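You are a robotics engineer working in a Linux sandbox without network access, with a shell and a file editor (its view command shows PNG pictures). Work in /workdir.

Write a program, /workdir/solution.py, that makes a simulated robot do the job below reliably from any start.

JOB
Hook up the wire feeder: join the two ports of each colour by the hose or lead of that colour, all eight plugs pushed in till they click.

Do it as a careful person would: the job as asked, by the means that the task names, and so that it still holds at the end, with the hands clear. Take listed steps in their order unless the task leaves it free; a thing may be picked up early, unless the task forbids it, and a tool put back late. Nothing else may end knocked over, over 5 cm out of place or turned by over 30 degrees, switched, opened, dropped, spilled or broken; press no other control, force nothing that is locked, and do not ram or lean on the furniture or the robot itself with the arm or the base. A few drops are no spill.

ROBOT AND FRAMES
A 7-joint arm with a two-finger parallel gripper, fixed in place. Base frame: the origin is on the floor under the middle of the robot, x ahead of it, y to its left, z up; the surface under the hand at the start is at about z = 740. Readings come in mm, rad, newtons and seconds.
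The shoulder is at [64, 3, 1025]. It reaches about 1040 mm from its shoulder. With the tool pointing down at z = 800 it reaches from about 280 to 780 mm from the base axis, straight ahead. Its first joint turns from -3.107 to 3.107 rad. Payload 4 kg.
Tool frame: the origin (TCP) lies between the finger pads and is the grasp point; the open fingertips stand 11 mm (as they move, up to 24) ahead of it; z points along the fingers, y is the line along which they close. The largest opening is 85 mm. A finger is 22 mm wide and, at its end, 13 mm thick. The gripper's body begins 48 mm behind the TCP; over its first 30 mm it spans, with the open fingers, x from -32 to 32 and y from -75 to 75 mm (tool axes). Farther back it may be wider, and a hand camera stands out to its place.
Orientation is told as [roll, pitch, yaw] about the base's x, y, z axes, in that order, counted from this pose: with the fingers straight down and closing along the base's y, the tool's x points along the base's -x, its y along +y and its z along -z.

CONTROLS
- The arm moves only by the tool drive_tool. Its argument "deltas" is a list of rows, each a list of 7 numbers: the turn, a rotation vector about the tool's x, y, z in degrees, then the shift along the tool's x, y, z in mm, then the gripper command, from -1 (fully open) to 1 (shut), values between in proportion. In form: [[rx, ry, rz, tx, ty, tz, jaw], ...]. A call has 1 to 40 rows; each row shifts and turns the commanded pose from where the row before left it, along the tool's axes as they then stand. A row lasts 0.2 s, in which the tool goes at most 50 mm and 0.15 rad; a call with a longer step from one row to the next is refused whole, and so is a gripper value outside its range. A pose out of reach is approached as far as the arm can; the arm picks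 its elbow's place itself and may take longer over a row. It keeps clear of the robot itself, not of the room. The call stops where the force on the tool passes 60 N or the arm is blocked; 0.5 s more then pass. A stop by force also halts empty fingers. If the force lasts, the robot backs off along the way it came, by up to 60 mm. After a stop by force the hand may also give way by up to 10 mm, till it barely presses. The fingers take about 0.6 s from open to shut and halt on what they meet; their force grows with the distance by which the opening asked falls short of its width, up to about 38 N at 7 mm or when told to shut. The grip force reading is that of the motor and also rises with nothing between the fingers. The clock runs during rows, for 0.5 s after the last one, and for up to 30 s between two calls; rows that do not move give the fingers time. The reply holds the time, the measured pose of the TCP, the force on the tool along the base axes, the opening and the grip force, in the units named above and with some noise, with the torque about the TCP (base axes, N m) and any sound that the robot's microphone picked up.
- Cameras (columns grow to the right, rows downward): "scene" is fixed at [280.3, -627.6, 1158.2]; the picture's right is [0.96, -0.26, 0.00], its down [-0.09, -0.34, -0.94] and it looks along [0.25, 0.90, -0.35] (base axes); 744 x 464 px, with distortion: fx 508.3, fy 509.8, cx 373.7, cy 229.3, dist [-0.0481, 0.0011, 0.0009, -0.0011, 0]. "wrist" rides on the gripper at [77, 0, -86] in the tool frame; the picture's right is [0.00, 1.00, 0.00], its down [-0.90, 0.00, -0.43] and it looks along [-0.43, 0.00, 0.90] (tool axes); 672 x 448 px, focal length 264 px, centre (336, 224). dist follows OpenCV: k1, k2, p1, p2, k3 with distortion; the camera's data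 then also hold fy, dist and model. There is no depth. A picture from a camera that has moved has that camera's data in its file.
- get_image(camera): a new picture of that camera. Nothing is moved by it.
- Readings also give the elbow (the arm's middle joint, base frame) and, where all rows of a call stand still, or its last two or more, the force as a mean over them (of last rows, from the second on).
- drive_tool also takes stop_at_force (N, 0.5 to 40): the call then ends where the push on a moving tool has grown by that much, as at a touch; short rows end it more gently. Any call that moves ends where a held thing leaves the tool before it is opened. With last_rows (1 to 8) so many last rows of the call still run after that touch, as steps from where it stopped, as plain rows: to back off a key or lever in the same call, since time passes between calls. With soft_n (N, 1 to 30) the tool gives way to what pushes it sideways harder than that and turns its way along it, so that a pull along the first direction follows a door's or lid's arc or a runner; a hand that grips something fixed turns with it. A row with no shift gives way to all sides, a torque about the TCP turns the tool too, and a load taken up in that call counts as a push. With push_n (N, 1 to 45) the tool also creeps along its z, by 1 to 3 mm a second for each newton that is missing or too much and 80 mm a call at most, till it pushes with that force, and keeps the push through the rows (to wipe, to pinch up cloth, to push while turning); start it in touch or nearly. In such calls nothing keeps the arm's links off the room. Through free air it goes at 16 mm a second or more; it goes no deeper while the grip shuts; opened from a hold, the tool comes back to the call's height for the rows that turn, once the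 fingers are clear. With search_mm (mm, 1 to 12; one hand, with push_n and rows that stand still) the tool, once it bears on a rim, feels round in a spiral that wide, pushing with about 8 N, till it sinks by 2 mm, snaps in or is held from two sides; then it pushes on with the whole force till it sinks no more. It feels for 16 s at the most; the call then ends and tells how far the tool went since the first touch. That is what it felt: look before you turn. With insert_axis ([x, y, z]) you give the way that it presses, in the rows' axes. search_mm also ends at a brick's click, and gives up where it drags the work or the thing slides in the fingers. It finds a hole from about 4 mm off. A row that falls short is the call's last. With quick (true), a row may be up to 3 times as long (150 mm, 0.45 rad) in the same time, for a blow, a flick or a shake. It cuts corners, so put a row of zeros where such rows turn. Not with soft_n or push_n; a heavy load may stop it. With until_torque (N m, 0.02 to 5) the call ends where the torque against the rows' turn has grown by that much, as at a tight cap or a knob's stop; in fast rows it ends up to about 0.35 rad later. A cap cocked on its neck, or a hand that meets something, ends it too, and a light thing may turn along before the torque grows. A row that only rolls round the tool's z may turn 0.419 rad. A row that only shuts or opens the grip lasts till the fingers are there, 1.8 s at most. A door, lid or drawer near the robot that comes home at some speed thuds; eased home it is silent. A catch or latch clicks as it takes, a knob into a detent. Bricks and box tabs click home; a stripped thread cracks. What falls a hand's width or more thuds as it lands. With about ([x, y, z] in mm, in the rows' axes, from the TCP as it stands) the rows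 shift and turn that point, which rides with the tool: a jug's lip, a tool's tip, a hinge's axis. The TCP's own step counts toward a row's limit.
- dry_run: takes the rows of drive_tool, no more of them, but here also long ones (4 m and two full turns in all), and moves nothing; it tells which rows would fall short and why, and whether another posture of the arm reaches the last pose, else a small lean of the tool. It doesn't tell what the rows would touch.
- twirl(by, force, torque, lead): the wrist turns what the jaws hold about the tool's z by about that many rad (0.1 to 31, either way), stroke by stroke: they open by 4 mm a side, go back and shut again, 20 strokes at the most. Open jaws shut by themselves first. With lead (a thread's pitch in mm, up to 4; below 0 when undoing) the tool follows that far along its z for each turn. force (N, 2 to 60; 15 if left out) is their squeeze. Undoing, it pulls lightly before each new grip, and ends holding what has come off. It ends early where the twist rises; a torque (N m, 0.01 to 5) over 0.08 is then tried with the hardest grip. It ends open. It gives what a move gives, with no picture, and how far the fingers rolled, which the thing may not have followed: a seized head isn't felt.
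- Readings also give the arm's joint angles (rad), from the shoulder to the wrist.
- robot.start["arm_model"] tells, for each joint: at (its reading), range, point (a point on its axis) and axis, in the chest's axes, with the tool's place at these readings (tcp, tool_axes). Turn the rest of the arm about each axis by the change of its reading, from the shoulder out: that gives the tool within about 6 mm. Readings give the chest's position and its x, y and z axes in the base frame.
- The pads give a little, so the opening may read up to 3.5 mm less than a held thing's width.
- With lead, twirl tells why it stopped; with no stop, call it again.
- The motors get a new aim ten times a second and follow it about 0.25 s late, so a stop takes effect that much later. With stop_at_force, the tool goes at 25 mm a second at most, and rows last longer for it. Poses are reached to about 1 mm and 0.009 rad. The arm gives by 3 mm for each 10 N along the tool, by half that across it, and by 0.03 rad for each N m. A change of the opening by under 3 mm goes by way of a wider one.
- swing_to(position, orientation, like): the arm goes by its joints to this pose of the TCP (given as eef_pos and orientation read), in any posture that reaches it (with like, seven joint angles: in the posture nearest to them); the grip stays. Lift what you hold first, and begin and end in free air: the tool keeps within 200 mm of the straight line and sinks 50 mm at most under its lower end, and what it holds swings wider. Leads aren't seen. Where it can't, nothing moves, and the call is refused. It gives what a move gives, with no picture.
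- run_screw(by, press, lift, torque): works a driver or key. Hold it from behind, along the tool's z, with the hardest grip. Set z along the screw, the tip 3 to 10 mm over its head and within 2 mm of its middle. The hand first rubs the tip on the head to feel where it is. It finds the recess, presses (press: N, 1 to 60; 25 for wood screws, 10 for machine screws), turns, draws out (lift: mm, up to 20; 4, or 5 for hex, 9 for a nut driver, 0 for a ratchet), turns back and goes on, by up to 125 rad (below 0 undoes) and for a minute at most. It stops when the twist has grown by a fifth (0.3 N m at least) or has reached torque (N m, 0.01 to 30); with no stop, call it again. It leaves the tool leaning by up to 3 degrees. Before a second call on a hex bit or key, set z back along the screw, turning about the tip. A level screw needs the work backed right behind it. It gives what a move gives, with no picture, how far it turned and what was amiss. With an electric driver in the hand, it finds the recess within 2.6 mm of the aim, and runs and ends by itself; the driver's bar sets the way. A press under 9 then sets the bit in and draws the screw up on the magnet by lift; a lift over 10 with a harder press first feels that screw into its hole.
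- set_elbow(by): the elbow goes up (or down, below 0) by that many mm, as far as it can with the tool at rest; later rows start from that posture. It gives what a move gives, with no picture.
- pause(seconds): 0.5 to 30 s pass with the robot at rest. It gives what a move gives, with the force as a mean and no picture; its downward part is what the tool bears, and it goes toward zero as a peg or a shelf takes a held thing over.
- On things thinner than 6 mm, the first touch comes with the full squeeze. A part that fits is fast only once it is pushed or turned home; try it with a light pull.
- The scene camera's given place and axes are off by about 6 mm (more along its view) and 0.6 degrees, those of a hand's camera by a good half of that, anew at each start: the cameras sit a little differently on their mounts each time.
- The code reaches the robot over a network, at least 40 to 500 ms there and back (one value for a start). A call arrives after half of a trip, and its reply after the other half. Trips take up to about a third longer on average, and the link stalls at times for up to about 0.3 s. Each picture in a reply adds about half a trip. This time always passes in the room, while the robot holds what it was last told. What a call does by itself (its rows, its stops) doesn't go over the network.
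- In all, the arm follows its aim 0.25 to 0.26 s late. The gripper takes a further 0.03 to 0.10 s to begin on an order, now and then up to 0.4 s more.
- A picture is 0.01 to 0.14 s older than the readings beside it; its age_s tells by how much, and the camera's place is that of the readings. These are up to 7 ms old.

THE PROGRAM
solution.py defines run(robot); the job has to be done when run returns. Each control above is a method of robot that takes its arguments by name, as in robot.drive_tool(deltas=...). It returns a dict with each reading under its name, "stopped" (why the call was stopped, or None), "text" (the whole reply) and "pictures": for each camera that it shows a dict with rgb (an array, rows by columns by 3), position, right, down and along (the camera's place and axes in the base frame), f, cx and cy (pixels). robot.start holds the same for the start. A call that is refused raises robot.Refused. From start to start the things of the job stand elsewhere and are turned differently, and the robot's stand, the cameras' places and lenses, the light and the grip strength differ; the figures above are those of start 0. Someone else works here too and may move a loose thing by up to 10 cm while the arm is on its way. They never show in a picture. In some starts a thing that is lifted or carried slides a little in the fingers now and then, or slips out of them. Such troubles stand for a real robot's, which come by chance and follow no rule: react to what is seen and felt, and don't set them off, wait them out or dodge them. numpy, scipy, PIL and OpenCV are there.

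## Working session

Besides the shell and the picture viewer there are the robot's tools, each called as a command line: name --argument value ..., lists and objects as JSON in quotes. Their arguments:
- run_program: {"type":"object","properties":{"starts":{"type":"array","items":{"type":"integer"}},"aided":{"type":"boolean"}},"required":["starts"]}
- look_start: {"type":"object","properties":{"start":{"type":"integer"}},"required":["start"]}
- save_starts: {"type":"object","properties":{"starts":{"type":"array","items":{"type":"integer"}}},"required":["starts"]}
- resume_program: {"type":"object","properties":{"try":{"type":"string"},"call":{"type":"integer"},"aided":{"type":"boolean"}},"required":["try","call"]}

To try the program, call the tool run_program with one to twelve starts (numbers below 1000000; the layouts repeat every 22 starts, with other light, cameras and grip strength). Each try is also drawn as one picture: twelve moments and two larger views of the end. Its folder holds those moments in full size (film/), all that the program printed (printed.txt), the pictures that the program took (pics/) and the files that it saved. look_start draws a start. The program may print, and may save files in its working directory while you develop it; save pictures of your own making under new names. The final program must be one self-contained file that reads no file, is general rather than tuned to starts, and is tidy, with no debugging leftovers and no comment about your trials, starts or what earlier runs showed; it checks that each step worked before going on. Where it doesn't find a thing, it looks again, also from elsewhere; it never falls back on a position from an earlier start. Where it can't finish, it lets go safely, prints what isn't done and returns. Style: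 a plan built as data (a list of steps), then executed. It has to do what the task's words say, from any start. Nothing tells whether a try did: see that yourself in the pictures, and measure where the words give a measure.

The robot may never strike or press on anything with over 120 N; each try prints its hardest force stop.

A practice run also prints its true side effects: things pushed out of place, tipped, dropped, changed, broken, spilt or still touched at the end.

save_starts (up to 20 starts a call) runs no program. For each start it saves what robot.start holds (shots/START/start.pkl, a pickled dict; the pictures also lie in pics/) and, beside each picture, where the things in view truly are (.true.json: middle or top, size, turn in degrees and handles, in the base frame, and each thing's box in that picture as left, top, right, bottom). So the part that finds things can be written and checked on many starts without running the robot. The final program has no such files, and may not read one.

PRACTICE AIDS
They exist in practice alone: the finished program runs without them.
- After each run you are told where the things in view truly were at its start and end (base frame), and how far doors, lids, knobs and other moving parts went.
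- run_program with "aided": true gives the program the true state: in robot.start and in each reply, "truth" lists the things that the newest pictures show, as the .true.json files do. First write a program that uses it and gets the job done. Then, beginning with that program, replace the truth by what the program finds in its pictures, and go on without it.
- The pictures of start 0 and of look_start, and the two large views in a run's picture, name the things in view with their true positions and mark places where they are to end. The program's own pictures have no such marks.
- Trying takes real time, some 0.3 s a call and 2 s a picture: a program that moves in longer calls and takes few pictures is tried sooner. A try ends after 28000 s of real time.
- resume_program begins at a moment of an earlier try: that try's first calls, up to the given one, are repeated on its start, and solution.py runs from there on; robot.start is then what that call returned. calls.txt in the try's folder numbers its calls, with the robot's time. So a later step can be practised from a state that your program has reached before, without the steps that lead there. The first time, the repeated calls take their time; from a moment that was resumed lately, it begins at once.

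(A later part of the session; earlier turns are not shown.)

```bash
cd /workdir && cat src/10_arm.py src/50_chart.py
```

```text
# ---------------------------------------------------------------------------------- the arm

TOOL_DOWN = np.diag([-1.0, 1.0, -1.0])
WIDE_OPEN = 85.0
UPPER_ARM = 421.0
FOREARM = 314.0
WRIST_LENGTH = 309.0
WRIST_REACH = 720.0
INNER_REACH = 300.0
LEAST_BEND = 7.0
WINDING = (-142.0, 195.0)


class Pose(namedtuple("Pose", "at yaw tilt roll", defaults=(0.0,))):
    """A pose of the TCP. The camera trails behind the yaw; a tilt swings the fingers forward, a roll to the left.

    The yaw is not wrapped: it also tells how far the wrist is wound.
    """

    @property
    def axes(self):
        return Rotation.from_euler("yxz", [-self.tilt, self.roll, self.yaw], degrees=True).as_matrix() @ TOOL_DOWN

    def shifted(self, by):
        return self._replace(at=self.at + by)

    def towards(self, other, share):
        return Pose(*(a + (b - a) * share for a, b in zip(self, other)))


def fingertip(width):
    """How far the fingertips stand ahead of the TCP. They swing forward as they close."""
    return float(np.sqrt(57.5 ** 2 - (width / 2 - 5.5) ** 2)) - 33.0


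def lowest_corner(axes, width):
    """How far the fingers reach below the TCP."""
    return float(np.abs(axes[2]) @ [11, width / 2 + 13, fingertip(width)])


@functools.cache
def hand_points(width):
    """Points on the outside of the hand, in the tool's axes, with the fingers that far open."""
    behind = np.arange(2.0, 175.0, 6.0)
    pad = width / 2
    depth = np.interp(behind, [0, 34, 40, 70, 72, 104, 108], [11, 11, 19, 19, 32, 32, 55])
    breadth = np.interp(behind, [0, 34, 48, 58, 92, 108], [pad + 13, pad + 19, pad + 34, pad + 34, 68, 72])
    rims = [[(min(x, 15), y, z), (0, y, z), (x, min(y, pad + 20), z), (x, 0, z)]
            for x, y, z in zip(depth, breadth, fingertip(width) - behind)]
    quarter = np.vstack(rims)
    half = np.vstack([quarter, quarter * [-1, 1, 1], grid((60, 85, 110), (0, 25), (-75, -100, -125))])
    return np.vstack([half, half * [1, -1, 1]])


class Arm:
    """Turns poses into rows for drive_tool and keeps the newest readings."""

    def __init__(self, robot):
        self.robot = robot
        self.width = WIDE_OPEN
        self.yaw = 0.0
        self.shoulder = np.add(robot.start["chest position"], robot.start["arm_model"]["point"][0]) * [1, 1, 0]
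        self.shoulder[2] = robot.start["chest position"][2]
        self.note(robot.start)

    def note(self, reply, aim=None):
        """Takes in a reply; aim is the pose that the call was to end at."""
        self.reply = reply
        self.at = np.array(reply["eef_pos"], float)
        turn = Rotation.from_euler("xyz", reply["orientation"])
        self.axes = turn.as_matrix() @ TOOL_DOWN
        pitch, self.roll, yaw = turn.as_euler("yxz", degrees=True)
        near = self.yaw if aim is None else aim.yaw
        self.yaw, self.tilt = near + wrap(yaw - near), -pitch
        self.aim_at, self.aim_axes = self.at, self.axes
        if aim is not None and not reply["stopped"] and np.linalg.norm(aim.at - self.at) < 10:
            # The commanded pose cannot be read: it lies between the one asked and the one reached.
            half = Rotation.from_matrix(aim.axes @ self.axes.T).as_rotvec() / 2
            self.aim_at = (aim.at + self.at) / 2
            self.aim_axes = Rotation.from_rotvec(half).as_matrix() @ self.axes
        return reply

    @property
    def pose(self):
        return Pose(self.at, self.yaw, self.tilt, self.roll)

    @property
    def opening(self):
        return self.reply["opening"]

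    @property
    def force(self):
        return np.array(self.reply.get("mean force", self.reply["force"]), float)

    @property
    def clicked(self):
        return any(sound in str(self.reply.get("heard")) for sound in ("snap", "click"))

    @property
    def holds(self):
        return self.width == 0.0 and self.opening > 1.5

    @property
    def jaw(self):
        return 1.0 - 2.0 * self.width / WIDE_OPEN

    def reaches(self, pose):
        """Tells whether the wrist gets there, can be wound that far, and stays bent so that it does not flip."""
        fingers = pose.axes[:, 2]
        wrist = pose.at - WRIST_LENGTH * fingers - self.shoulder
        span = np.linalg.norm(wrist)
        if span > WRIST_REACH or np.hypot(*pose.at[:2]) < INNER_REACH:
            return False
        forearm = np.arccos(min(1.0, (span ** 2 + FOREARM ** 2 - UPPER_ARM ** 2) / (2 * span * FOREARM)))
        return (np.degrees(np.arccos(fingers @ wrist / span) - forearm) > LEAST_BEND
                and WINDING[0] < pose.yaw - yaw_of(pose.at - self.shoulder) < WINDING[1])

    @property
    def turned_over(self):
        return self.reply["joint angles"][5] < 0

    def wound(self, at, yaw):
        """A yaw as the wrist has to be wound for it at a place."""
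        middle = yaw_of(at - self.shoulder) + np.mean(WINDING)
        return middle + wrap(yaw - middle)

    def still(self, count=1):
        return [[0.0] * 6 + [self.jaw]] * count

    def rows(self, poses):
        at, axes, rows = self.aim_at, self.aim_axes, []
        for pose in poses:
            turn = Rotation.from_matrix(axes.T @ pose.axes).as_rotvec(degrees=True)
            rows.append([float(value) for value in (*turn, *(axes.T @ (pose.at - at)), self.jaw)])
            at, axes = pose.at, pose.axes
        return rows

    def between(self, way, step, turn):
        """The poses of a way, one for each row."""
        poses, last = [], self.pose
        for pose in way:
            turned = np.linalg.norm(np.subtract(pose[1:], last[1:]))
            count = int(max(np.linalg.norm(pose.at - last.at) / step, turned / turn)) + 1
            poses += [last.towards(pose, (index + 1) / count) for index in range(count)]
            last = pose
        return poses

    def move(self, *way, step=38.0, turn=6.5, guard=None):
        """Goes along the poses. With guard it stops at that much force. Tells whether it arrived."""
        poses = self.between(way, step, turn)
        options = {"stop_at_force": guard} if guard else {}
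        while poses:
            count = max(1, sum(abs(pose.yaw - self.yaw) < 170 for pose in poses[:39]))
            part, poses = poses[:count], poses[count:]
            self.note(self.robot.drive_tool(deltas=self.rows(part) + self.still(), **options), part[-1])
            if self.reply["stopped"] or np.linalg.norm(self.at - part[-1].at) > 15:
                return False
        return True

    def go(self, *way, **options):
        """A move that has to arrive."""
        if not self.move(*way, **options):
            raise Trouble("the arm was stopped on its way" if self.reply["stopped"] else "the arm fell short")

    def settle(self, pose):
        """Takes up what is left of the way to a pose."""
        for _ in range(3):
            if distance(self.at, pose.at) > 0.7:
                self.go(pose)

    def grip(self, width):
        self.width = width
        self.note(self.robot.drive_tool(deltas=self.still()))

    def slide(self, pose, width):
        """Opens that far, goes to a pose and shuts again, in one call: what was held has no time to drift."""
        self.width = width
        rows = self.still() + self.rows(self.between([pose], 4.0, 5.0)) + self.still()
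        self.width = 0.0
        self.note(self.robot.drive_tool(deltas=rows + self.still()), pose)

    def swing(self, pose, like):
        orientation = Rotation.from_matrix(pose.axes @ TOOL_DOWN).as_euler("xyz")
        self.yaw = pose.yaw
        self.note(self.robot.swing_to(position=pose.at.tolist(), orientation=orientation.tolist(), like=like))


# The hand camera has to trail the fingers, and there the wrist's last joint is at its stop
# unless the wrist is turned over. That is done from a pose with the wrist nearly straight.
STRAIGHT_WRIST = (Pose(np.array([560.0, 100.0, 1170.0]), 10.0, 57.0), [0.8, -0.15, 0.55, 2.0, 0.55, 0.28, 2.55])
HOME = (Pose(np.array([480.0, 200.0, 1050.0]), 10.0, 10.0), [-0.23, 0.45, -1.07, 1.53, -2.6, -1.27, -0.73])


# --------------------------------------------------------------------------------- the bench

CELL = 1.5
CHART_CORNER = np.array([-720.0, -130.0])
CHART_SIZE = np.array([1440.0, 530.0])
BRINK = 3.0

# What a plug looks like from above: groups of points in its own axes, and what its colour and black on them count.
PLUG_PATTERN = ((grid(np.linspace(-11, 11, 7), (-6.5, -3, 0, 3, 6.5)), 1.0, 0.0),
                (grid(np.linspace(-11, 11, 7), (-12.5, 12.5)), -0.7, 0.0),
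                (grid((19, 22, 25), (-6.5, 0, 6.5)), -0.5, 0.0),
                (grid((16, 18, 20), (-1.5, 1.5)), 0.0, -0.4),
                (grid((-16, -18, -20), (-1.5, 1.5)), 0.0, 0.4),
                (grid((-20, -23, -26), (-8, 8)), -0.4, 0.0),
                (grid((-29, -32, -35, -38), (-1, 1)), 0.4, 0.0))

Spot = namedtuple("Spot", "at yaw")


class Chart:
    """What lies on the bench, as seen from straight above. Each cell is taken from its steepest view."""

    def __init__(self, panel, views):
        self.panel, self.z = panel, panel.bench_z + BARREL_RADIUS
        s, d = np.meshgrid(*(np.arange(low, low + size, CELL) for low, size in zip(CHART_CORNER, CHART_SIZE)))
        self.points = panel.place(s, d, self.z)
        layers = {name: np.zeros(s.shape, bool) for name in (*COLOURS, "wood", "black")}
        steepest = np.full(s.shape, 0.55)
        for view in views:
            pixels = view.project(self.points)
            steep = (view.at[2] - self.z) / distance(self.points, view.at)
            at_face = s + (panel.s(view.at) - s) * np.clip(-d / np.maximum(panel.d(view.at) - d, 1.0), 0, 1)
            hidden = (d < 4) & (np.maximum(s, at_face) > panel.ends[0]) & (np.minimum(s, at_face) < panel.ends[1])
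            better = (steep > steepest) & view.clear(pixels) & ~hidden
            steepest[better] = steep[better]
            for name, mask in {**view.masks, "wood": view.wood, "black": view.black}.items():
                layers[name][better] = sample(mask, pixels[better]) > 0.5
        self.inland, self.black = self.find_bench(layers["wood"]), layers["black"]
        # Closing fills the streaks that highlights leave in a colour.
        self.layers = {colour: self.without_specks(ndimage.binary_closing(layers[colour], np.ones((3, 3)))
                                                   & (self.inland > 0)) for colour in COLOURS}
        self.plugs = {colour: self.find_plugs(colour) for colour in COLOURS if colour != "yellow"}
        for plug in sum(self.plugs.values(), []):
            # A brass nose looks yellow.
            self.layers["yellow"] &= ~self.stroke(plug, BARREL_HALF + 6, NOSE_END - 4, BARREL_RADIUS + 3)
        self.plugs["yellow"] = self.find_plugs("yellow")
        self.loops, self.room = self.find_loops(), {}

    def cells(self, points):
        return (np.stack([self.panel.s(points), self.panel.d(points)], -1) - CHART_CORNER) / CELL

    def read(self, image, points):
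        return sample(image, self.cells(np.atleast_2d(points)))

    def stroke(self, plug, start, end, radius):
        """The cells near a stretch of a plug's axis."""
        ends = self.cells(plug.at + np.outer([start, end], heading(plug.yaw))).round().astype(int).tolist()
        return cv2.line(np.zeros(self.inland.shape, np.uint8), *map(tuple, ends), 1, int(2 * radius / CELL)) > 0

    @staticmethod
    def thickness(mask):
        """For each cell of a mask, how far it is from the nearest one outside."""
        return CELL * cv2.distanceTransform(mask.astype(np.uint8), cv2.DIST_L2, cv2.DIST_MASK_PRECISE)

    @staticmethod
    def without_specks(mask):
        labels, _ = ndimage.label(mask)
        return mask & (np.bincount(labels.ravel())[labels] * CELL ** 2 > 40)

    def find_bench(self, wood):
        """For each cell, how far it is inside the bench's edge."""
        labels, count = ndimage.label(self.without_specks(ndimage.binary_opening(wood, iterations=2)))
        bench = np.zeros(wood.shape, np.uint8)
        if count:
            joined, _ = ndimage.label(self.thickness(labels == 0) < 14)
            cells = np.argwhere((joined == np.bincount(joined[labels > 0]).argmax()) & (labels > 0))
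            cv2.fillConvexPoly(bench, cv2.convexHull(cells[:, ::-1].astype(np.int32)), 1)
        return self.thickness(bench)

    def find_plugs(self, colour):
        """The loose plugs of a colour, the clearest first."""
        mask = self.layers[colour]
        coloured, black = (cv2.GaussianBlur(layer.astype(np.float32), (0, 0), 0.8) for layer in (mask, self.black))
        labels, count = ndimage.label(self.thickness(mask) > 6.6)
        trials = grid(np.arange(-6, 6.1, 1.5), (-1.5, 0, 1.5), np.radians(np.arange(0, 360, 6)))
        found = []
        for label in range(1, count + 1):
            middle = np.argwhere(labels == label).mean(0)[::-1]
            turns = np.exp(1j * trials[:, 2:])
            centres = complex(*middle) + (trials[:, :1] + 1j * trials[:, 1:2]) * turns / CELL
            scores = np.zeros(len(trials))
            for points, in_colour, in_black in PLUG_PATTERN:
                cells = centres + turns * (points @ [1, 1j]) / CELL
                image = in_colour * coloured + in_black * black
                scores += sample(image, np.stack([cells.real, cells.imag], -1)).mean(1)
            best = scores.argmax()
            s, d = CHART_CORNER + CELL * np.array([centres[best, 0].real, centres[best, 0].imag])
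            plug = Plug(colour, self.panel.place(s, d, self.z), self.panel.yaw + 90 + np.degrees(trials[best, 2]), 0.0)
            seated = any(abs(s - self.panel.s(port.at)) < 30 and d < 40 for port in self.panel.ports_of(colour, [True]))
            if scores[best] > 0.85 and not seated:
                found.append((scores[best], plug))
        found.sort(key=lambda entry: -entry[0])
        return [plug for _, plug in found[:len(self.panel.ports_of(colour, [False]))]]

    def find_loops(self):
        """The cells within the loops of the leads that are in both their ports."""
        loops = np.zeros(self.inland.shape, np.uint8)
        for colour, mask in self.layers.items():
            if mask.any() and not self.panel.ports_of(colour, [False]):
                labels, _ = ndimage.label(mask)
                cells = np.argwhere(mask & (np.bincount(labels.ravel())[labels] * CELL ** 2 > 150))
                if len(cells):
                    cv2.fillConvexPoly(loops, cv2.convexHull(cells[:, ::-1].astype(np.int32)), 1)
        return loops

    def brink(self, colour):
        """The place where a lead has come to the bench's edge, or None."""
        cells = self.layers[colour] & (self.inland < BRINK)
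        return self.points[cells].mean(0) if cells.any() else None

    def spots(self, colour):
        """Places along the hose of a colour, away from its plugs, with the way it runs there."""
        mask = self.layers[colour]
        thickness = self.thickness(mask)
        hose = self.points[mask]
        spots = []
        for point in self.points[mask & (thickness == ndimage.maximum_filter(thickness, 3))]:
            if (any(distance(point, spot.at) < 10 for spot in spots)
                    or any(distance(point, plug.at) < BOOT_END + 12 for plug in self.plugs[colour])):
                continue
            near = hose[distance(hose, point) < 15]
            _, spreads, axes = np.linalg.svd(near - near.mean(0), full_matrices=False)
            if len(near) > 28 and spreads[0] > 2.2 * spreads[1]:
                spots.append(Spot(at_height(near.mean(0), self.panel.bench_z + HOSE_RADIUS), yaw_of(axes[0])))
        return spots

    def whole_lead(self, colour):
        """The cells of a lead, with its pieces joined where something hides it."""
        labels, count = ndimage.label(self.layers[colour])
        pieces = [np.argwhere(labels == label)[:, ::-1] for label in range(1, count + 1)]
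        lead, joined = self.layers[colour].astype(np.uint8), pieces[:1]
        del pieces[:1]
        while pieces:
            tree = KDTree(np.vstack(joined))
            links = [tree.query(piece) for piece in pieces]
            index = int(np.argmin([lengths.min() for lengths, _ in links]))
            (lengths, others), piece = links[index], pieces.pop(index)
            if CELL * lengths.min() < 130:
                ends = (piece[lengths.argmin()], tree.data[others[lengths.argmin()]])
                cv2.line(lead, *(tuple(map(int, end)) for end in ends), 1, int(2 * HOSE_RADIUS / CELL))
            joined.append(piece)
        return lead > 0

    def crossed(self, colour, start, end):
        """The colours of the other leads that lie on a straight way."""
        way = np.linspace(start, end, int(distance(start, end) / CELL) + 2)
        return {other for other in COLOURS if other != colour and self.read(self.whole_lead(other), way).max() > 0.5}

    def lying_on(self, colour):
        """The colours of the other leads that hide a part of a lead."""
        hidden = self.whole_lead(colour) & ~self.layers[colour]
        return {other for other in COLOURS if np.sum(hidden & self.layers[other]) > 4}

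    def gaps(self, colour, points):
        """How far these points stay from the leads of the other colours, and from their plugs alone."""
        if colour not in self.room:
            others = [other for other in COLOURS if other != colour]
            plugs = np.zeros(self.inland.shape, bool)
            for plug in (plug for other in others for plug in self.plugs[other]):
                plugs |= self.stroke(plug, -BOOT_END, NOSE_END - 3, 4.0) | self.stroke(plug, 0, BARREL_HALF, 8.5)
            leads = np.any([plugs, *(self.whole_lead(other) for other in others)], 0)
            self.room[colour] = (self.thickness(~leads), self.thickness(~plugs))
        return [float(self.read(room, points).min()) for room in self.room[colour]]
```

```bash
cd /workdir && cat src/30_panel.py dev/harness.py; ls dev runs | head -120
```

```text
# --------------------------------------------------------------------------------- the panel

class Port:
    def __init__(self, colour, at):
        self.colour, self.at, self.taken, self.clicked = colour, at, False, False


class Panel:
    """The face that holds the ports. Its yaw is the way a plug goes in."""

    def __init__(self, yaw, ports):
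        self.yaw, self.inward, self.along = yaw, heading(yaw), heading(yaw + 90)
        self.ports = sorted(ports, key=lambda port: port.at @ self.along)
        self.origin = at_height(np.mean([port.at for port in ports], 0), 0.0)
        self.bench_z = self.ports[0].at[2] - PORT_HEIGHT
        self.ends = (self.s(self.ports[0].at) - 40.0, self.s(self.ports[-1].at) + 40.0)

    def place(self, s, d, z):
        s, d, z = (np.asarray(value, float)[..., None] for value in (s, d, z))
        return self.origin + s * self.along - d * self.inward + z * UP

    def s(self, points):
        return (points - self.origin) @ self.along

    def d(self, points):
        return (self.origin - points) @ self.inward

    def clearance(self, pose, width):
        """How far the hand stays from the port blocks, the machines behind them and the seated plugs."""
        points = pose.at + hand_points(width) @ pose.axes.T
        s, d, height = self.s(points), self.d(points), points[:, 2] - self.bench_z
        beside = np.maximum(self.ends[0] - s, s - self.ends[1])
        gaps = [np.max([beside, d, height - BLOCK_HEIGHT], 0), np.max([beside, d + 20, height - 270], 0)]
        for port in self.ports:
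            radius, length = (10.0, SEATED_D + BOOT_END) if port.taken else (13.0, 3.0)
            gaps.append(np.maximum(np.hypot(s - self.s(port.at), height - PORT_HEIGHT) - radius, d - length))
        return float(np.min(gaps))

    def ports_of(self, colour, taken=(False, True)):
        return [port for port in self.ports if port.colour == colour and port.taken in taken]

    def ports_within(self, colour):
        """The ports between the two of a colour."""
        first, last = (self.ports.index(port) for port in self.ports_of(colour))
        return self.ports[first + 1:last]


def find_rings(view):
    """The ports that a view shows: coloured rings of the right size on a dark ground."""
    rings = []
    for colour, mask in view.masks.items():
        for outline in cv2.findContours(mask.astype(np.uint8), cv2.RETR_EXTERNAL, cv2.CHAIN_APPROX_NONE)[0]:
            hull = cv2.convexHull(outline)
            if len(hull) < 7:
                continue
            centre, sizes, angle = cv2.fitEllipse(hull)
            if not 0 < min(sizes) <= max(sizes) < 300:
                continue
            at = view.cast(centre, (BENCH_Z + PORT_HEIGHT) * UP, UP)
            depth = (at - view.at) @ view.axes[:, 2]
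            if not 0.8 < max(sizes) * depth / view.focal / (2 * RING_RADIUS) < 1.35:
                continue
            turns = np.linspace(0, 2 * np.pi, 32, endpoint=False)
            spokes = np.column_stack([np.cos(turns), np.sin(turns)]) * sizes / 2
            spokes = spokes @ np.array([heading(angle)[:2], heading(angle + 90)[:2]])
            inside, rim = (sample(mask, centre + spokes * share) for share in (0.45, 0.85))
            ground = np.percentile(sample(view.value, centre + spokes * 1.25), 70)
            if (inside.mean() < 0.25 and rim.mean() > 0.55
                    and ground < 0.7 * np.median(sample(view.value, centre + spokes * 0.85))):
                rings.append(Port(colour, at))
    return rings


def row_of(views):
    """The panel that most of the rings in these views line up on, or None."""
    groups = []
    for ring in (ring for view in views for ring in find_rings(view)):
        for group in groups:
            if group[0].colour == ring.colour and np.linalg.norm(group[0].at - ring.at) < 25:
                group.append(ring)
                break
        else:
            groups.append([ring])
    ports = [Port(group[0].colour, np.median([ring.at for ring in group], 0)) for group in groups]
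    lines = [[port for port in ports if abs((port.at - a.at) @ np.cross(unit(b.at - a.at), UP)) < 12]
             for a, b in itertools.combinations(ports, 2) if np.linalg.norm(b.at - a.at) > 100]
    ports = max(lines, key=len, default=[])
    if len(ports) < 4:
        return None
    points = np.array([port.at for port in ports])
    inward = np.cross(np.linalg.svd(points - points.mean(0))[2][0], UP)
    return Panel(yaw_of(inward * np.sign(inward @ points.mean(0))), ports)


def ring_edges(view, panel, port, reach):
    """Pixels on the outer edge of a port's ring; none unless nearly all of it is in view."""
    turns = np.linspace(0, 2 * np.pi, 40, endpoint=False)
    spokes = np.outer(np.cos(turns), panel.along) + np.outer(np.sin(turns), UP)
    pixels = view.project(port.at + RING_RADIUS * spokes)
    tangents = np.roll(pixels, -1, 0) - np.roll(pixels, 1, 0)
    outward = tangents[:, ::-1] * [1, -1] / np.linalg.norm(tangents, axis=1)[:, None]
    outward *= np.sign(np.sum(outward * (pixels - pixels.mean(0))))
    edges, falls = find_edges(view.contrast(port.colour), pixels, outward, reach)
    good = (falls > max(8.0, 0.4 * np.median(falls))) & view.clear(edges)
    return edges[good] if good.mean() > 0.8 else edges[:0]


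def calibrate(views, panel, mount, reaches):
    """Fits the ports and the camera's mount together to the rings in all views.

    Gives the panel, the mount and the remaining misfit in pixels.
    """
    for reach in reaches:
        edges = [[(view, ring_edges(view, panel, port, reach)) for view in views] for port in panel.ports]
        edges = [[(view, pixels) for view, pixels in sightings if len(pixels)] for sightings in edges]
        ports = [port for port, sightings in zip(panel.ports, edges) if sightings]
        if len(ports) < 4:
            raise Trouble("too few ports are in sight")
        panel = Panel(panel.yaw, ports)
        seen = [(view, index, pixels) for index, sightings in enumerate(filter(None, edges))
                for view, pixels in sightings]

        def unpack(values):
            yaw, origin = panel.yaw + values[7], panel.origin + values[8] * panel.inward
            return Panel(yaw, [Port(port.colour, origin + s * heading(yaw + 90) + values[9] * UP)
                               for port, s in zip(panel.ports, values[12:])])

        def misfit(values):
            fitted = unpack(values)
            for view in views:
                view.remount(values[:7])
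            parts = [values[:7] / [4, 4, 4, 0.4, 0.4, 0.4, 1.0], values[11:12]]
            for view, index, pixels in seen:
                centre = fitted.ports[index].at
                spokes = view.cast(pixels, centre, fitted.inward) - centre
                lengths = np.linalg.norm(spokes, axis=1)
                gaps = np.linalg.norm(pixels - view.project(centre + spokes * (values[10] / lengths)[:, None]), axis=1)
                parts.append(gaps * np.sign(lengths - values[10]) - values[11])
            return np.concatenate(parts)

        start = [*mount, 0, 0, panel.ports[0].at[2], RING_RADIUS, 0, *(panel.s(port.at) for port in panel.ports)]
        fit = least_squares(misfit, start, loss="soft_l1", f_scale=0.4, x_scale="jac", max_nfev=30)
        misfit(fit.x)
        panel, mount = unpack(fit.x), fit.x[:7]
    return panel, mount, float(np.median(np.abs(fit.fun)))




# development harness
_run, _print = run, print
def _sd(job, at): 
    P=job.panel; return (round(float(P.s(at))),round(float(P.d(at))),round(float(at[2]),1))
def _truth(T):
    return [Plug(t['name'].split()[0],np.array(t['centre'],float),t['yaw']+90,t['tilt']-90).changed(np.array([-5.5,0,0,0,0])) for t in T or [] if 'plug' in t['name']]
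def _err(p,T):
    T=[t for t in _truth(T) if t.colour==p.colour]
    if not T: return None
    t=min(T,key=lambda t:distance(t.at,p.at)); return np.r_[(p.at-t.at)@t.axes,wrap(p.yaw-t.yaw),p.pitch-t.pitch]
def run(robot):
    global print, fit_plug, stands_proud
    np.set_printoptions(precision=1,suppress=True,linewidth=200)
    rec=Rec(robot); jobs=[]; fits=[]
    def print(*a):
        rec.say('>>',*a)
        if str(a[0]).startswith(('All','Not')): _print(f"[{rec.n}]",*a)
    init=Job.__init__
    def __init__(s,r):
        init(s,r); jobs.append(s)
        if 'RESUME' in globals(): RESUME(s)
    Job.__init__=__init__
    def wrapm(name,before=None,after=None):
        f=getattr(Job,name)
        def g(s,*a):
            if before: rec.say(name,before(s,*a))
            r=f(s,*a)
            if after: 
                t=after(s,r,*a)
                if t: rec.say(name,'->',t)
            return r
        g.__name__=name; setattr(Job,name,g)
    _resc=Planner.rescue
    def rescue(s,c):
        m=_resc(s,c)
        if m: rec.say('>> RESCUE',c,m.action,round(m.cost),_sd(jobs[0],s.chart.brink(c)))
        return m
    Planner.rescue=rescue
    def sv(s,r,*a):
        r=s.planner.chart
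        rec.chartlog=getattr(rec,'chartlog',[])+[(len(rec.pics),[p.taken for p in s.panel.ports],len(s.views))]
        return ' '.join(c[0]+str([_sd(s,p.at)[:2]+(round(wrap(p.yaw-s.panel.yaw)),) for p in r.plugs[c]]) for c in COLOURS if r.plugs[c] or s.panel.ports_of(c,[False]))
    wrapm('chart_from',after=sv)
    wrapm('plug_in',lambda s,p,port:(p.colour,_sd(s,p.at),'->',_sd(s,port.at)))
    wrapm('measure',after=lambda s,r,p:(_sd(s,r[0].at),round(r[0].pitch),'tilt',r[1].pose.tilt,'w',r[1].width,'roll',r[1].pose.roll,'perch',s.planner.plug_grip(r[0])[1]))
    wrapm('hold',after=lambda s,r,p:(s.held.at,round(s.held.pitch,1)))
    wrapm('check_grip',after=lambda s,r:(s.held.at,round(s.held.pitch,1)))
    wrapm('push_home',after=lambda s,r,p:(r,_sd(s,s.in_hand().at)))
    wrapm('press',after=lambda s,r:(r,round(s.short(),1)))
    wrapm('reseat',lambda s,p,x:(p.colour,round(x,1)))
    wrapm('regrip',lambda s,p:(_sd(s,p.at)))
    wrapm('come_down',after=lambda s,r,p:f'{r:.1f}')
    wrapm('shift',lambda s,c,spot,g,t:(c,_sd(s,g.pose.at),round(g.pose.yaw-s.panel.yaw),g.width,'->',_sd(s,t.at),round(t.yaw-s.panel.yaw)))
    wrapm('rake',lambda s,at,p:(_sd(s,at),_sd(s,p.pose.at)))
    _sp=stands_proud
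    def stands_proud(v,P,p):
        r=_sp(v,P,p); rec.say('proud',p.colour,round(r,1)); return r
    _fit=fit_plug
    def fit_plug(views,guess,spread,start=None):
        r=_fit(views,guess,spread,start); rec.say('fit',len(views),_sd(jobs[0],r[0].at),round(r[0].pitch,1),round(r[1],2),'err',_err(r[0],rec.truth))
        fits.append((len(rec.pics),len(views),tuple(guess),spread,start)); return r
    try: _run(rec)
    except Exception as e:
        import traceback; rec.say(traceback.format_exc().replace('~','').replace('^','')); _print('EXC',repr(e))
    finally:
        j=jobs[0]; P=j.panel
        rec.save(mount=j.mount,yaw=P and P.yaw,ports=P and [(p.colour,p.at) for p in P.ports],fits=fits,charts=getattr(rec,'chartlog',[]))
dev:
base.py
charts.py
col.py
drops.py
e1.py
e10.py
e11.py
e2.py
e3.py
e4.py
e5.py
e6.py
e7.py
e8.py
e9.py
ed.py
harness.py
kin.py
lay.py
lib.py
mkpkl.py
mo.py
ov.sh
pics.py
pics2.py
q7.py
q8.py
rec.py
s.sh
src_020
src_021
src_022
src_023
src_024
src_027
src_028
src_029
src_030
t1.py
t10.py
t11.py
t12.py
t13.py
t14.py
t15.py
t16.py
t17.py
t17b.py
t18.py
t19.py
t2.py
t20.py
t3.py
t4.py
t5.py
t6.py
t7.py
t8.py
t9.py
tri.py
x.py

runs:
002_start1
004_start0
005_start0
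006_start0
007_start0
008_start1
008_start10
008_start11
008_start12
008_start17
008_start19
008_start2
008_start21
008_start22
008_start3
008_start5
008_start6
009_start0
009_start1
009_start11
009_start2
010_start1
010_start11
010_start21
010_start6
011_start0
011_start5
012_start0
013_start0
013_start13
013_start5
014_start21
014_start5
015_start21
015_start5
016_start21
017_start21
018_start21
019_start21
020_start0
020_start1
020_start12
020_start2
020_start21
020_start7
021_start0
021_start10
021_start11
021_start13
021_start14
021_start2
021_start3
021_start4
021_start6
021_start7
021_start8
```

```bash
cd /workdir && cat dev/s.sh dev/ov.sh dev/charts.py; cat dev/e11.py dev/e10.py; dev/s.sh 030_start216 90
```

```text
#!/bin/bash
# short story of a try
grep '^\[' runs/$1/log.txt | grep -v -e ' fit ' -e come_down -e 'take ->' -e check_grip -e 'push_home -> (True' -e '] press' -e '] proud' -e ' is in$' -e 'lead: shift' -e 'lead: rake' | sed 's/chart_from -> //; s/, /,/g; s/\.[0-9]*)/)/g' | cut -c1-190 | head -${2:-60} | tail -n +${3:-1}
#!/bin/bash
for d in runs/$1_start*; do f=$d/log.txt; echo "${d#runs/} in=$(grep -c '] plug_in' $f) shift=$(grep -c '] shift' $f) rake=$(grep -c '] rake' $f) snap=$(grep -c 'snap' $f) regrip=$(grep -c '] regrip' $f) reseat=$(grep -c '] reseat' $f) thud=$(grep -c thud $f) proud=$(grep '] proud' $f | tail -8 | awk '{printf "%s ",$5}')"; grep '>>' $f | grep -v 'All eight' | cut -c1-110 | sed 's/^/      /' | head -${2:-8}; done
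# usage: charts.py run_dir i j k ... : draws the surveys
exec(open('dev/t3.py').read().split("if __name__")[0])
d=sys.argv[1]; L=load(d); P=Panel(L['yaw'],[Port(c,a) for c,a in L['ports']])
ims=[]; print([(i,L['pics'][n-1]['n']) for i,(n,*t) in enumerate(L['charts'])])
for i in map(int,sys.argv[2:]):
    n,tk,k=L['charts'][i]
    for p,t in zip(P.ports,tk): p.taken=t
    C=Chart(P,[View(p['pic'],L['mount'],p['reading']['opening']) for p in L['pics'][n-k:n]])
    im=np.ascontiguousarray(draw(C)[20:,100:-20]); cv2.putText(im,f"{i} call {L['pics'][n-1]['n']}",(5,15),0,.5,(255,255,255)); ims.append(im)
while len(ims)%2: ims.append(0*ims[0])
if ims: Image.fromarray(np.vstack([np.hstack(ims[i:i+2]) for i in range(0,len(ims),2)])).save('v/m.png')

def run(robot):
    rec=Rec(robot); arm=Arm(rec)
    arm.go(HOME[0]); arm.swing(*STRAIGHT_WRIST); arm.swing(*HOME); rec.say(arm.reply['joint angles'])
LEN={'red':325,'green':325,'blue':385,'yellow':385}
def lay(x,col,side,lat,dT,twist,power,see=False):
    arm,P=x.arm,x.P; L=LEN[col]
    port=P.ports_of(col)[0 if side>0 else 1]; sp=P.s(port.at)
    top=770+L-28
    H=P.place(sp+side*lat,dT-75,top)
    arm.go(x.held(arm.at*[1,1,0]+max(arm.at[2],749+.6*L)*UP,arm.yaw),x.held(H+25*UP,P.yaw,40),step=20)
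    x.robot.pause(seconds=1.5)
    if see: x.plugs(col)
    E=P.place(sp,60,840)
    way=[]
    for u in np.linspace(0,1,9):
        at=H+(E-H)*u; at[2]=top+(E[2]-top)*u**power
        way.append(x.held(at,P.yaw-side*twist*np.sin(np.pi*u),40-30*u))
    arm.go(*way,x.held(P.place(sp,42,782),P.yaw),step=15)
    x.robot.pause(seconds=3)
    x.say('lay',col,lat,dT,twist,power); x.plugs(col)
def body(x):
    arm,P=x.arm,x.P
    for col,side in [('yellow',-1),('green',-1)]:
        pl=sorted(x.plugs(col),key=lambda p:side*P.s(p[0]))
        (c,yaw,_)=pl[0]; L=LEN[col]
        x.grasp(c,yaw); see=True
        for lat,dT,twist,power in [(L-30,150,0,1.6),(L-70,150,0,1.6),(L-110,190,0,1.6),(L-30,150,0,2.5),(L-70,150,0,2.5),(L-30,100,0,1.6),(L-30,150,50,1.6),(L-30,200,0,1.6)]:
            lay(x,col,side,lat,dT,twist,power,see); see=False
        arm.go(x.held(P.place(0,100,1150),P.yaw,30),step=20)
        arm.go(x.held(P.place(-100,200,1100),P.yaw-90,10),x.held(P.place(-250,230,900),P.yaw-90,10),x.held(P.place(-380,250,753),P.yaw-90,10),step=20); arm.grip(32); arm.go(arm.pose.shifted(150*UP))
[27 57s] r[(100,53,-102),(407,-14,78)] g[(-361,64,-84),(-49,80,90)] b[(462,131,90),(89,119,-84)] y[(-391,232,-102),(-28,151,78)]
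[27 57s] rake ((100,53,749),(100,30,767))
[44 90s] r[(186,64,-108)] g[(-360,64,-84),(-49,79,90)] b[(461,131,90),(88,119,-84)] y[(-391,232,-102),(-29,151,78)]
[44 90s] shift ('red',(214,58,767),75,20.0,'->',(121,174,767),78)
[46 97s] >> connect: the red hose does not lie as it was charted
[56 111s] r[(320,6,-108)] g[(-360,64,-84),(-49,80,90)] b[(462,131,90),(89,119,-84)] y[(-391,232,-102),(-29,151,78)]
[56 111s] shift ('red',(378,4,764),73,52.0,'->',(384,34,767),76)
[79 156s] r[(333,47,-114)] g[(-360,64,-84),(-50,80,90)] b[(462,131,90),(88,119,-84)] y[(-391,232,-102),(-28,151,78)]
[79 156s] rake ((333,47,749),(333,24,767))
[96 189s] r[(352,85,-126)] g[(-360,64,-84),(-49,80,90)] b[(462,131,90),(89,119,-84)] y[(-391,232,-102),(-29,152,78)]
[96 189s] shift ('red',(379,64,767),49,22.0,'->',(346,85,767),70)
[116 229s] r[(312,97,-114)] g[(-360,64,-84),(-50,80,90)] b[(462,131,90),(88,119,-84)] y[(-391,232,-102),(-29,151,78)]
[116 229s] shift ('red',(343,85,766),70,22.0,'->',(197,83,766),79)
[139 276s] r[(162,90,-102)] g[(-360,64,-84),(-49,80,90)] b[(462,130,90),(89,119,-84)] y[(-392,232,-102),(-29,152,78)]
[139 276s] plug_in ('red',(162,90,749),'->',(88,0,780))
[143 284s] measure -> ((162,91,749),0,'tilt',12.0,'w',28.0,'roll',0.0,'perch',False)
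[148 293s] hold -> (array([-1.5, 0. ,16.7]),np.float64(-11))
[165 329s] r[(314,140,78)] g[(-360,64,-84),(-49,79,90)] b[(461,128,90),(87,118,-84)] y[(-392,232,-102),(-29,152,78)]
[165 329s] plug_in ('red',(314,140,749),'->',(166,0,780))
[169 337s] measure -> ((313,141,749),0,'tilt',12.0,'w',28.0,'roll',0.0,'perch',True)
[174 345s] hold -> (array([ 0.5, 0. ,22. ]),np.float64(-12))
[176 350s] regrip (312,109,749)
[177 353s] hold -> (array([-1.2, 0. ,17.8]),np.float64(-11))
[195 393s] g[(-360,63,-84),(-49,80,90)] b[(461,128,90),(87,120,-90)] y[(-392,232,-102),(-29,151,78)]
[195 393s] plug_in ('green',(-49,80,749),'->',(-86,0,780))
[199 400s] measure -> ((-48,80,749),0,'tilt',12.0,'w',28.0,'roll',0.0,'perch',False)
[203 407s] hold -> (array([ 0.6, 0. ,16.5]),np.float64(-12))
[222 446s] g[] b[(461,128,90),(87,117,-84)] y[]
[222 446s] shift ('green',(-140,271,765),26,22.0,'->',(-252,165,765),90)
[244 496s] g[(-300,175,-96)] b[(460,128,90),(87,119,-90)] y[]
[244 496s] plug_in ('green',(-300,175,749),'->',(-159,0,780))
[248 504s] measure -> ((-302,176,749),0,'tilt',12.0,'w',28.0,'roll',0.0,'perch',False)
[254 514s] hold -> (array([-1.3, 0. ,16.7]),np.float64(-11))
[273 557s] b[(462,127,90),(87,120,-90)] y[]
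[273 557s] plug_in ('blue',(87,120,749),'->',(30,0,780))
[277 564s] measure -> ((86,119,749),0,'tilt',12.0,'w',28.0,'roll',0.0,'perch',True)
[280 569s] >> connect: something is under the fingers beside the blue plug
[290 584s] b[(462,127,90),(87,117,-84)] y[]
[290 584s] plug_in ('blue',(462,127,749),'->',(226,0,780))
[294 594s] measure -> ((459,128,749),0,'tilt',22.0,'w',28.0,'roll',0.0,'perch',False)
[299 602s] hold -> (array([ 1.1, 0. ,17.8]),np.float64(-22))
[318 648s] b[] y[]
[318 648s] shift ('blue',(57,275,766),54,22.0,'->',(26,185,766),90)
[341 696s] b[(-19,185,-90)] y[]
[341 696s] plug_in ('blue',(-19,185,749),'->',(30,0,780))
[345 704s] measure -> ((-19,185,749),0,'tilt',12.0,'w',28.0,'roll',0.0,'perch',False)
[351 713s] hold -> (array([-0.4, 0. ,16.6]),np.float64(-12))
[369 752s] y[]
[377 764s] y[]
[377 764s] >> connect: there is no place to take hold of the yellow lead
[385 775s] y[]
[393 787s] y[]
[393 787s] >> connect: there is no place to take hold of the yellow lead
[401 798s] y[]
[409 810s] y[]
[409 810s] >> connect: there is no place to take hold of the yellow lead
[417 821s] y[]
[425 833s] y[]
[425 833s] >> connect: there is no place to take hold of the yellow lead
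[433 844s] y[]
[441 856s] y[]
[441 856s] >> connect: there is no place to take hold of the yellow lead
[449 866s] y[]
[457 879s] y[]
[457 879s] >> connect: there is no place to take hold of the yellow lead
[474 902s] y[]
[482 913s] y[]
[482 913s] >> connect: there is no place to take hold of the yellow lead
[490 924s] y[]
[498 936s] y[]
[498 936s] >> connect: there is no place to take hold of the yellow lead
[506 947s] y[]
[514 959s] y[]
[514 959s] >> connect: there is no place to take hold of the yellow lead
[522 970s] y[]
[530 982s] y[]
[530 982s] >> connect: there is no place to take hold of the yellow lead
[538 993s] y[]
[546 1004s] y[]
[546 1004s] >> connect: there is no place to take hold of the yellow lead
[554 1016s] y[]
[562 1028s] y[]
[562 1028s] >> connect: there is no place to take hold of the yellow lead
[579 1052s] y[]
[587 1064s] y[]
[587 1064s] >> connect: there is no place to take hold of the yellow lead
[595 1075s] y[]
[603 1087s] y[]
[603 1087s] >> connect: there is no place to take hold of the yellow lead
[611 1098s] y[]
```

```bash
cd /workdir && python3 dev/charts.py runs/030_start216 0 7 8 9; cat dev/rec.py; grep -n -E '^\[?(20[0-9]|21[0-3])' runs/030_start216/log.txt | cut -c1-220 | head -30; ls runs/030_start216 runs/030_start216/film
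```

```text
[(0, 27), (1, 44), (2, 56), (3, 79), (4, 96), (5, 116), (6, 139), (7, 165), (8, 195), (9, 222), (10, 244), (11, 273), (12, 290), (13, 318), (14, 341), (15, 369), (16, 377), (17, 385), (18, 393), (19, 401), (20, 409), (21, 417), (22, 425), (23, 433), (24, 441), (25, 449), (26, 457), (27, 474), (28, 482), (29, 490), (30, 498), (31, 506), (32, 514), (33, 522), (34, 530), (35, 538), (36, 546), (37, 554), (38, 562), (39, 579), (40, 587), (41, 595), (42, 603), (43, 611), (44, 619), (45, 627), (46, 635), (47, 643), (48, 651), (49, 659), (50, 667)]
import pickle, builtins
class Rec:
    """Development wrapper: records pictures and calls."""
    def __init__(s, robot):
        s.r=robot; s.start=robot.start; s.Refused=robot.Refused; s.pics=[]; s.keep=[]; s.chartlog=[]; s.f=open('log.txt','w'); s.n=0; s.last=robot.start; s.truth=robot.start.get('truth')
    def say(s,*a): builtins.print(f"[{s.n} {s.last['time_s']:.0f}s]",*a,file=s.f,flush=True)
    def __getattr__(s,name):
        def call(**k):
            s.n+=1
            r=getattr(s.r,name)(**k)
            if 'eef_pos' in r:
                s.last=r
                more0=('heard: %s | '%r['heard'] if r.get('heard') else ''); extra=' '.join(f"{a}={b}" for a,b in k.items() if a not in('deltas','insert_axis','like','position','orientation'))
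                more=more0+' | '.join(l for l in r['text'].split('\n') if l.startswith(('the tool went','stopped')))
                builtins.print(f"   {s.n} {r['time_s']:.1f} {name[:5]} {len(k.get('deltas',[]))} {extra} p{r['eef_pos']} o{np.round(np.degrees(r['orientation']),1).tolist()} F{r['force']} w{r['opening']} q6={r['joint angles'][5]} q7={r['joint angles'][6]} {more[:150]}",file=s.f,flush=True)
            if name=='get_image':
                p=dict(r['pictures'][k['camera']]); p['jpg']=cv2.imencode('.png',p.pop('rgb'))[1]
                s.pics.append(dict(n=s.n,cam=k['camera'],pic=p,truth=r.get('truth'),reading={a:s.last[a] for a in('eef_pos','orientation','opening')})); s.truth=r.get('truth')
                builtins.print(f"   {s.n} picture {len(s.pics)-1} {k['camera']}",file=s.f,flush=True)
            return r
        return call
    def save(s,**more):
        pickle.dump(dict(pics=s.pics,**more),open('log.pkl','wb'))
250:[202 406s] come_down -> -1.0
252:[203 407s] hold -> (array([ 0.6,  0. , 16.5]), np.float64(-12.1))
256:[206 419s] fit 1 (-86, 55, 780.0) -0.4 0.79 err None
257:[206 419s] fit 1 (-86, 55, 779.9) -0.4 0.79 err None
258:[206 419s] fit 1 (-86, 55, 780.0) -0.4 0.79 err None
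259:[206 419s] fit 1 (-86, 55, 779.9) -0.1 0.72 err None
260:[206 419s] fit 1 (-86, 50, 780.7) -20.9 0.42 err None
261:[206 419s] fit 1 (-86, 55, 779.9) -0.4 0.79 err None
262:[206 419s] fit 1 (-86, 55, 780.0) -0.5 0.79 err None
263:[206 419s] check_grip -> (array([ 0.6,  0. , 17. ]), np.float64(-12.5))
269:[211 431s] press -> (True, np.float64(-0.8))
270:[211 431s] push_home -> (True, (-86, 20, 780.1))
runs/030_start216:
calls.txt
film
film.png
log.pkl
log.txt
pics
printed.txt
solution.py

runs/030_start216/film:
00_0s.png
01_52s.png
02_97s.png
03_145s.png
04_210s.png
05_302s.png
06_382s.png
07_531s.png
08_731s.png
09_905s.png
10_1059s.png
11_1211s.png
```

View /workdir/v/m.png

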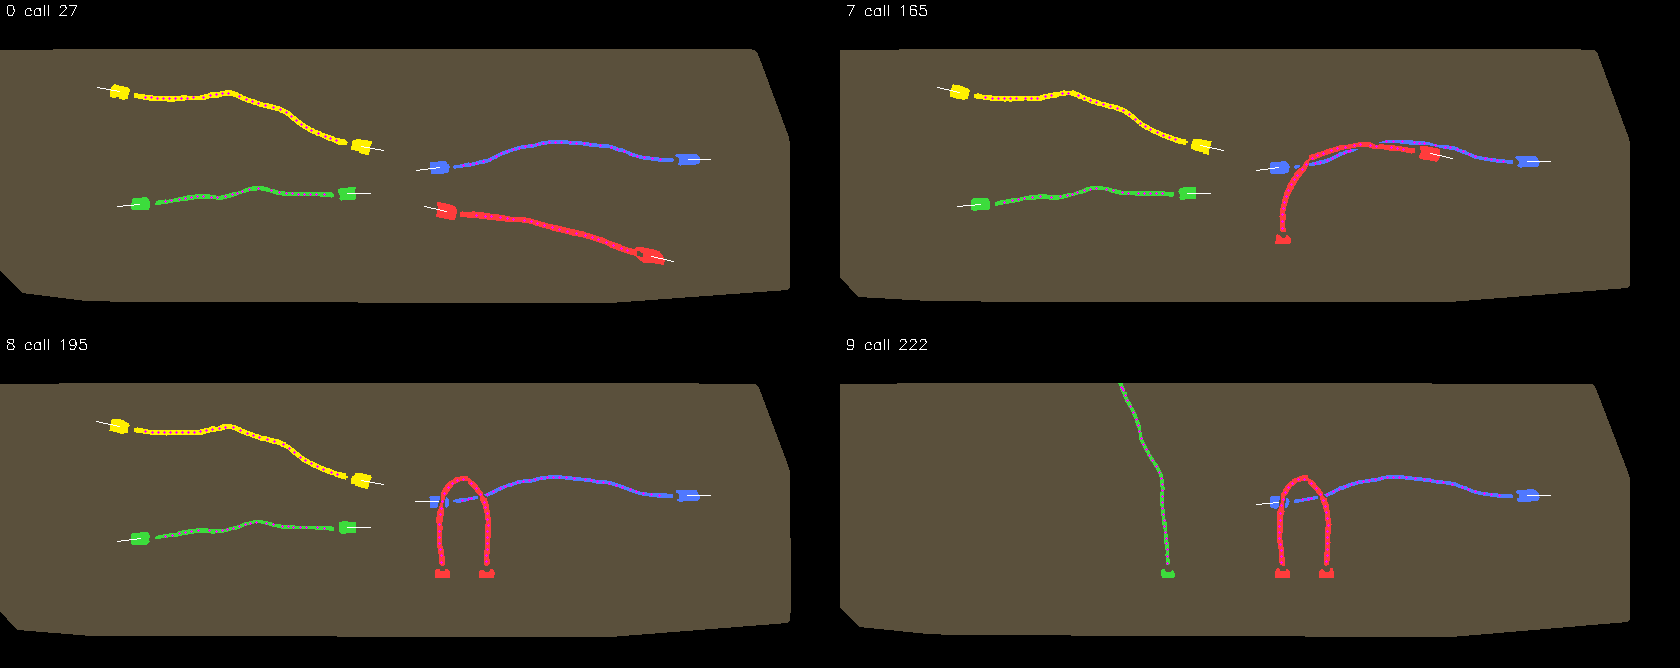

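```bash
cd /workdir && sed -n 244,256p runs/030_start216/log.txt | cut -c1-240; cat dev/t17.py | head -40; cat dev/e9.py | head -40; cat dev/x.py | head -60
```

```text
   199 picture 55 wrist
[199 400s] fit 2 (-48, 80, 749.4) -1.6 1.0 err None
[199 400s] measure -> ((-48, 80, 749.8), 0, 'tilt', 12.0, 'w', 28.0, 'roll', 0.0, 'perch', False)
   200 402.1 drive 2  p[572.1, 147.9, 798.0] o[0.0, -11.7, 92.9] F[0.3, -0.3, -0.5] w28.5 q6=-1.283 q7=0.592 
   201 404.0 drive 6 stop_at_force=4 p[571.5, 147.0, 775.2] o[0.0, -11.7, 92.9] F[-0.5, -0.2, -0.2] w28.5 q6=-1.258 q7=0.579 
   202 406.3 drive 11 stop_at_force=2.5 p[572.4, 148.5, 765.4] o[0.0, -11.7, 92.9] F[0.3, -0.4, 0.4] w28.5 q6=-1.243 q7=0.578 stopped in row 8: the force on the tool changed by as much as was asked; the commanded pose now lies on the row's 
[202 406s] come_down -> -1.0
   203 407.4 drive 1  p[572.2, 148.3, 766.0] o[-0.2, -12.1, 92.9] F[-1.4, -0.7, 1.0] w17.8 q6=-1.237 q7=0.579 
[203 407s] hold -> (array([ 0.6,  0. , 16.5]), np.float64(-12.1))
   204 416.2 drive 40 stop_at_force=8.0 p[580.7, 112.7, 821.9] o[0.2, -11.7, 14.7] F[-0.1, -0.4, -0.1] w17.8 q6=-1.063 q7=-0.901 
   205 419.3 drive 12 stop_at_force=8.0 p[594.5, 112.9, 796.7] o[0.0, -12.1, -0.1] F[-0.6, -0.5, -1.1] w17.8 q6=-1.033 q7=-1.192 heard: thud, thud | 
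   206 picture 56 wrist
[206 419s] fit 1 (-86, 55, 780.0) -0.4 0.79 err None
import re,glob,numpy as np,sys
def parse(l):
    return {c:eval(v) for c,v in re.findall(r"([rgby])(\[.*?\])",l.split('->',1)[1])}
rows=[]
for f in sorted(glob.glob('runs/02[3-9]_start*/log.txt')+glob.glob('runs/03*_start*/log.txt')):
    prev=None; mv=None; n=-1
    for l in open(f):
        if not l.startswith('['): continue
        if 'chart_from ->' in l:
            cur=parse(l); n+=1
            if prev and mv:
                big=0,None
                for c in cur:
                    if c!=mv[1][0] and len(prev.get(c,[]))==2 and cur[c]:
                        a=np.array(sorted(prev[c]))[:,:2]; b=np.array(sorted(cur[c]))[:,:2]
                        d=max(np.linalg.norm(a-x,axis=1).min() for x in b) if len(b)==1 else np.linalg.norm(a-b,axis=1).min()
                        if d>big[0]: big=d,c
                    elif c!=mv[1][0] and len(prev.get(c,[]))==2 and not cur[c]: big=999,c
                rows.append((f[5:-8],n-1,mv,prev,cur,big))
            prev=cur; mv=None
        m=re.search(r"\] (plug_in|shift|rake) (\(.*\))",l)
        if m:
            a=eval(m[2]); mv=(m[1],a[0] if m[1]!='rake' else '?',a)
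print(len(rows))
for name,n,mv,prev,cur,big in rows:
    first=mv[0]=='plug_in' and len(prev.get(mv[1][0],[]))==2
    push=0
    if first:
        p=min(prev[mv[1][0]],key=lambda q:abs(q[0]-mv[2][1][0])); push=(mv[2][3][0]-p[0])*-np.sign(p[2])
    if mv[0]!='rake' and (big[0]>50 or push>60):
        print(name,n,mv[0],mv[1],mv[2][1][:2],'first' if first else '',f'push={push:.0f}',prev[mv[1][0]] if first else '','| moved',big[1],round(big[0]),(prev[big[1]],cur[big[1]]) if big[0]>50 else '')
def body(x):
    arm,P=x.arm,x.P
    x.plugs('yellow'); p=arm.pose
    for h in range(10,101,10):
        arm.go(p.shifted(h*UP-.15*h*heading(arm.yaw))); x.plugs('yellow')
    for k in range(3):
        x.robot.pause(seconds=2); x.plugs('yellow')
def camera_pose(at,yaw,tilt):
    p=Pose(np.zeros(3),yaw,tilt); return Pose(at-p.axes@[77,0,-86],yaw,tilt)
def run(robot):
    robot=Rec(robot)
    try: body(X(robot))
    except Exception as e:
        import traceback; robot.say(traceback.format_exc()); print('EXC',repr(e))
    finally: robot.save()
class X:
    def __init__(s,robot):
        s.robot=robot; s.arm=arm=Arm(robot); s.mount=np.zeros(7); s.say=robot.say
        np.set_printoptions(precision=1,suppress=True,linewidth=200)
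        if robot.start['time_s']<1:
            arm.swing(*STRAIGHT_WRIST); arm.swing(*HOME)
            arm.go(Pose(np.array([420.,190,1000]),20,20))
            yaw=45*round(row_of(find_rings(s.look())).yaw/45)
        else: yaw=0; arm.width=0 if arm.opening<20 else arm.opening
        s.hold=np.array([0,0,18.])
        pass; o=np.array([532.5,318.4,0]) if yaw else np.array([652.,199,0])
        cols='yellow green green yellow blue red red blue'.split(); S=np.cumsum([0,80,73.2,58,58,58,78,60]); S-=S.mean()
        s.P=Panel(yaw,[Port(c,o+a*heading(yaw+90)+780*UP) for c,a in zip(cols,S)])
    def look(s): return View(s.robot.get_image(camera='wrist')['pictures']['wrist'],s.mount,s.arm.opening)
    def plugs(s,col,cam='scene'):
        T=s.robot.get_image(camera=cam)['truth']
        r=[]
        for t in T:
            if 'plug' in t['name'] and t['name'].startswith(col):
                c=np.array(t['centre']); r.append((c,t['yaw']+90,t['tilt']))
        s.say(col,'TCP',s.sd(s.arm.at),round(s.arm.yaw-s.P.yaw),'plugs',[(s.sd(c),round(wrap(y-s.P.yaw)),t) for c,y,t in r])
        return r
    def sd(s,c): return (round(s.P.s(c)),round(s.P.d(c)),round(c[2]))
    def grasp(s,c,yaw):
        arm=s.arm; az=yaw_of(c-[60,0,0]); yaw=az+30+wrap(yaw-az-30); c=c-4.5*heading(yaw)
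        p=Pose(c,yaw,10); p=p.shifted(-18*p.axes[:,2]); arm.width=32
        arm.go(arm.pose._replace(at=arm.at*[1,1,0]+max(arm.at[2],900)*UP),p.shifted(130*UP),p.shifted(12*UP)); arm.go(p.shifted(8*UP))
        arm.move(p.shifted(-8*UP),guard=3,step=2)
        arm.go(arm.pose.shifted(2.5*UP)); arm.grip(0)
        s.hold=arm.axes.T@(c*[1,1,0]+749*UP-arm.at)*[1,0,1]; s.say('hold',s.hold,arm.opening)
    def held(s,at,yaw,tilt=10):
        p=Pose(at,yaw,tilt); return p.shifted(-p.axes@s.hold)
    def insert(s,port):
        arm=s.arm; P=s.P; yaw=P.yaw+360*round((arm.yaw-P.yaw)/360)
        seat=s.held(port.at-18.5*P.inward,yaw); pre=seat.shifted(-24*P.inward)
        arm.go(pre.shifted(40*UP-10*P.inward),pre); arm.go(pre); arm.go(pre)
        arm.move(seat.shifted(6*P.inward),guard=25,step=3)
        s.say('depth',P.d(arm.at)-P.d(seat.at),arm.reply.get('heard'))
        if not arm.reply.get('heard'):
            arm.go(arm.pose.shifted(-3*P.inward))
            arm.note(s.robot.drive_tool(deltas=arm.still(3),push_n=22,search_mm=4,insert_axis=(arm.axes.T@P.inward).tolist()))
            s.say('search',P.d(arm.at)-P.d(seat.at),arm.reply.get('heard'))
        arm.go(arm.pose.shifted(-0.5*P.inward)); arm.grip(32); arm.go(arm.pose.shifted(60*UP-10*P.inward),arm.pose.shifted(150*UP-60*P.inward))
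```

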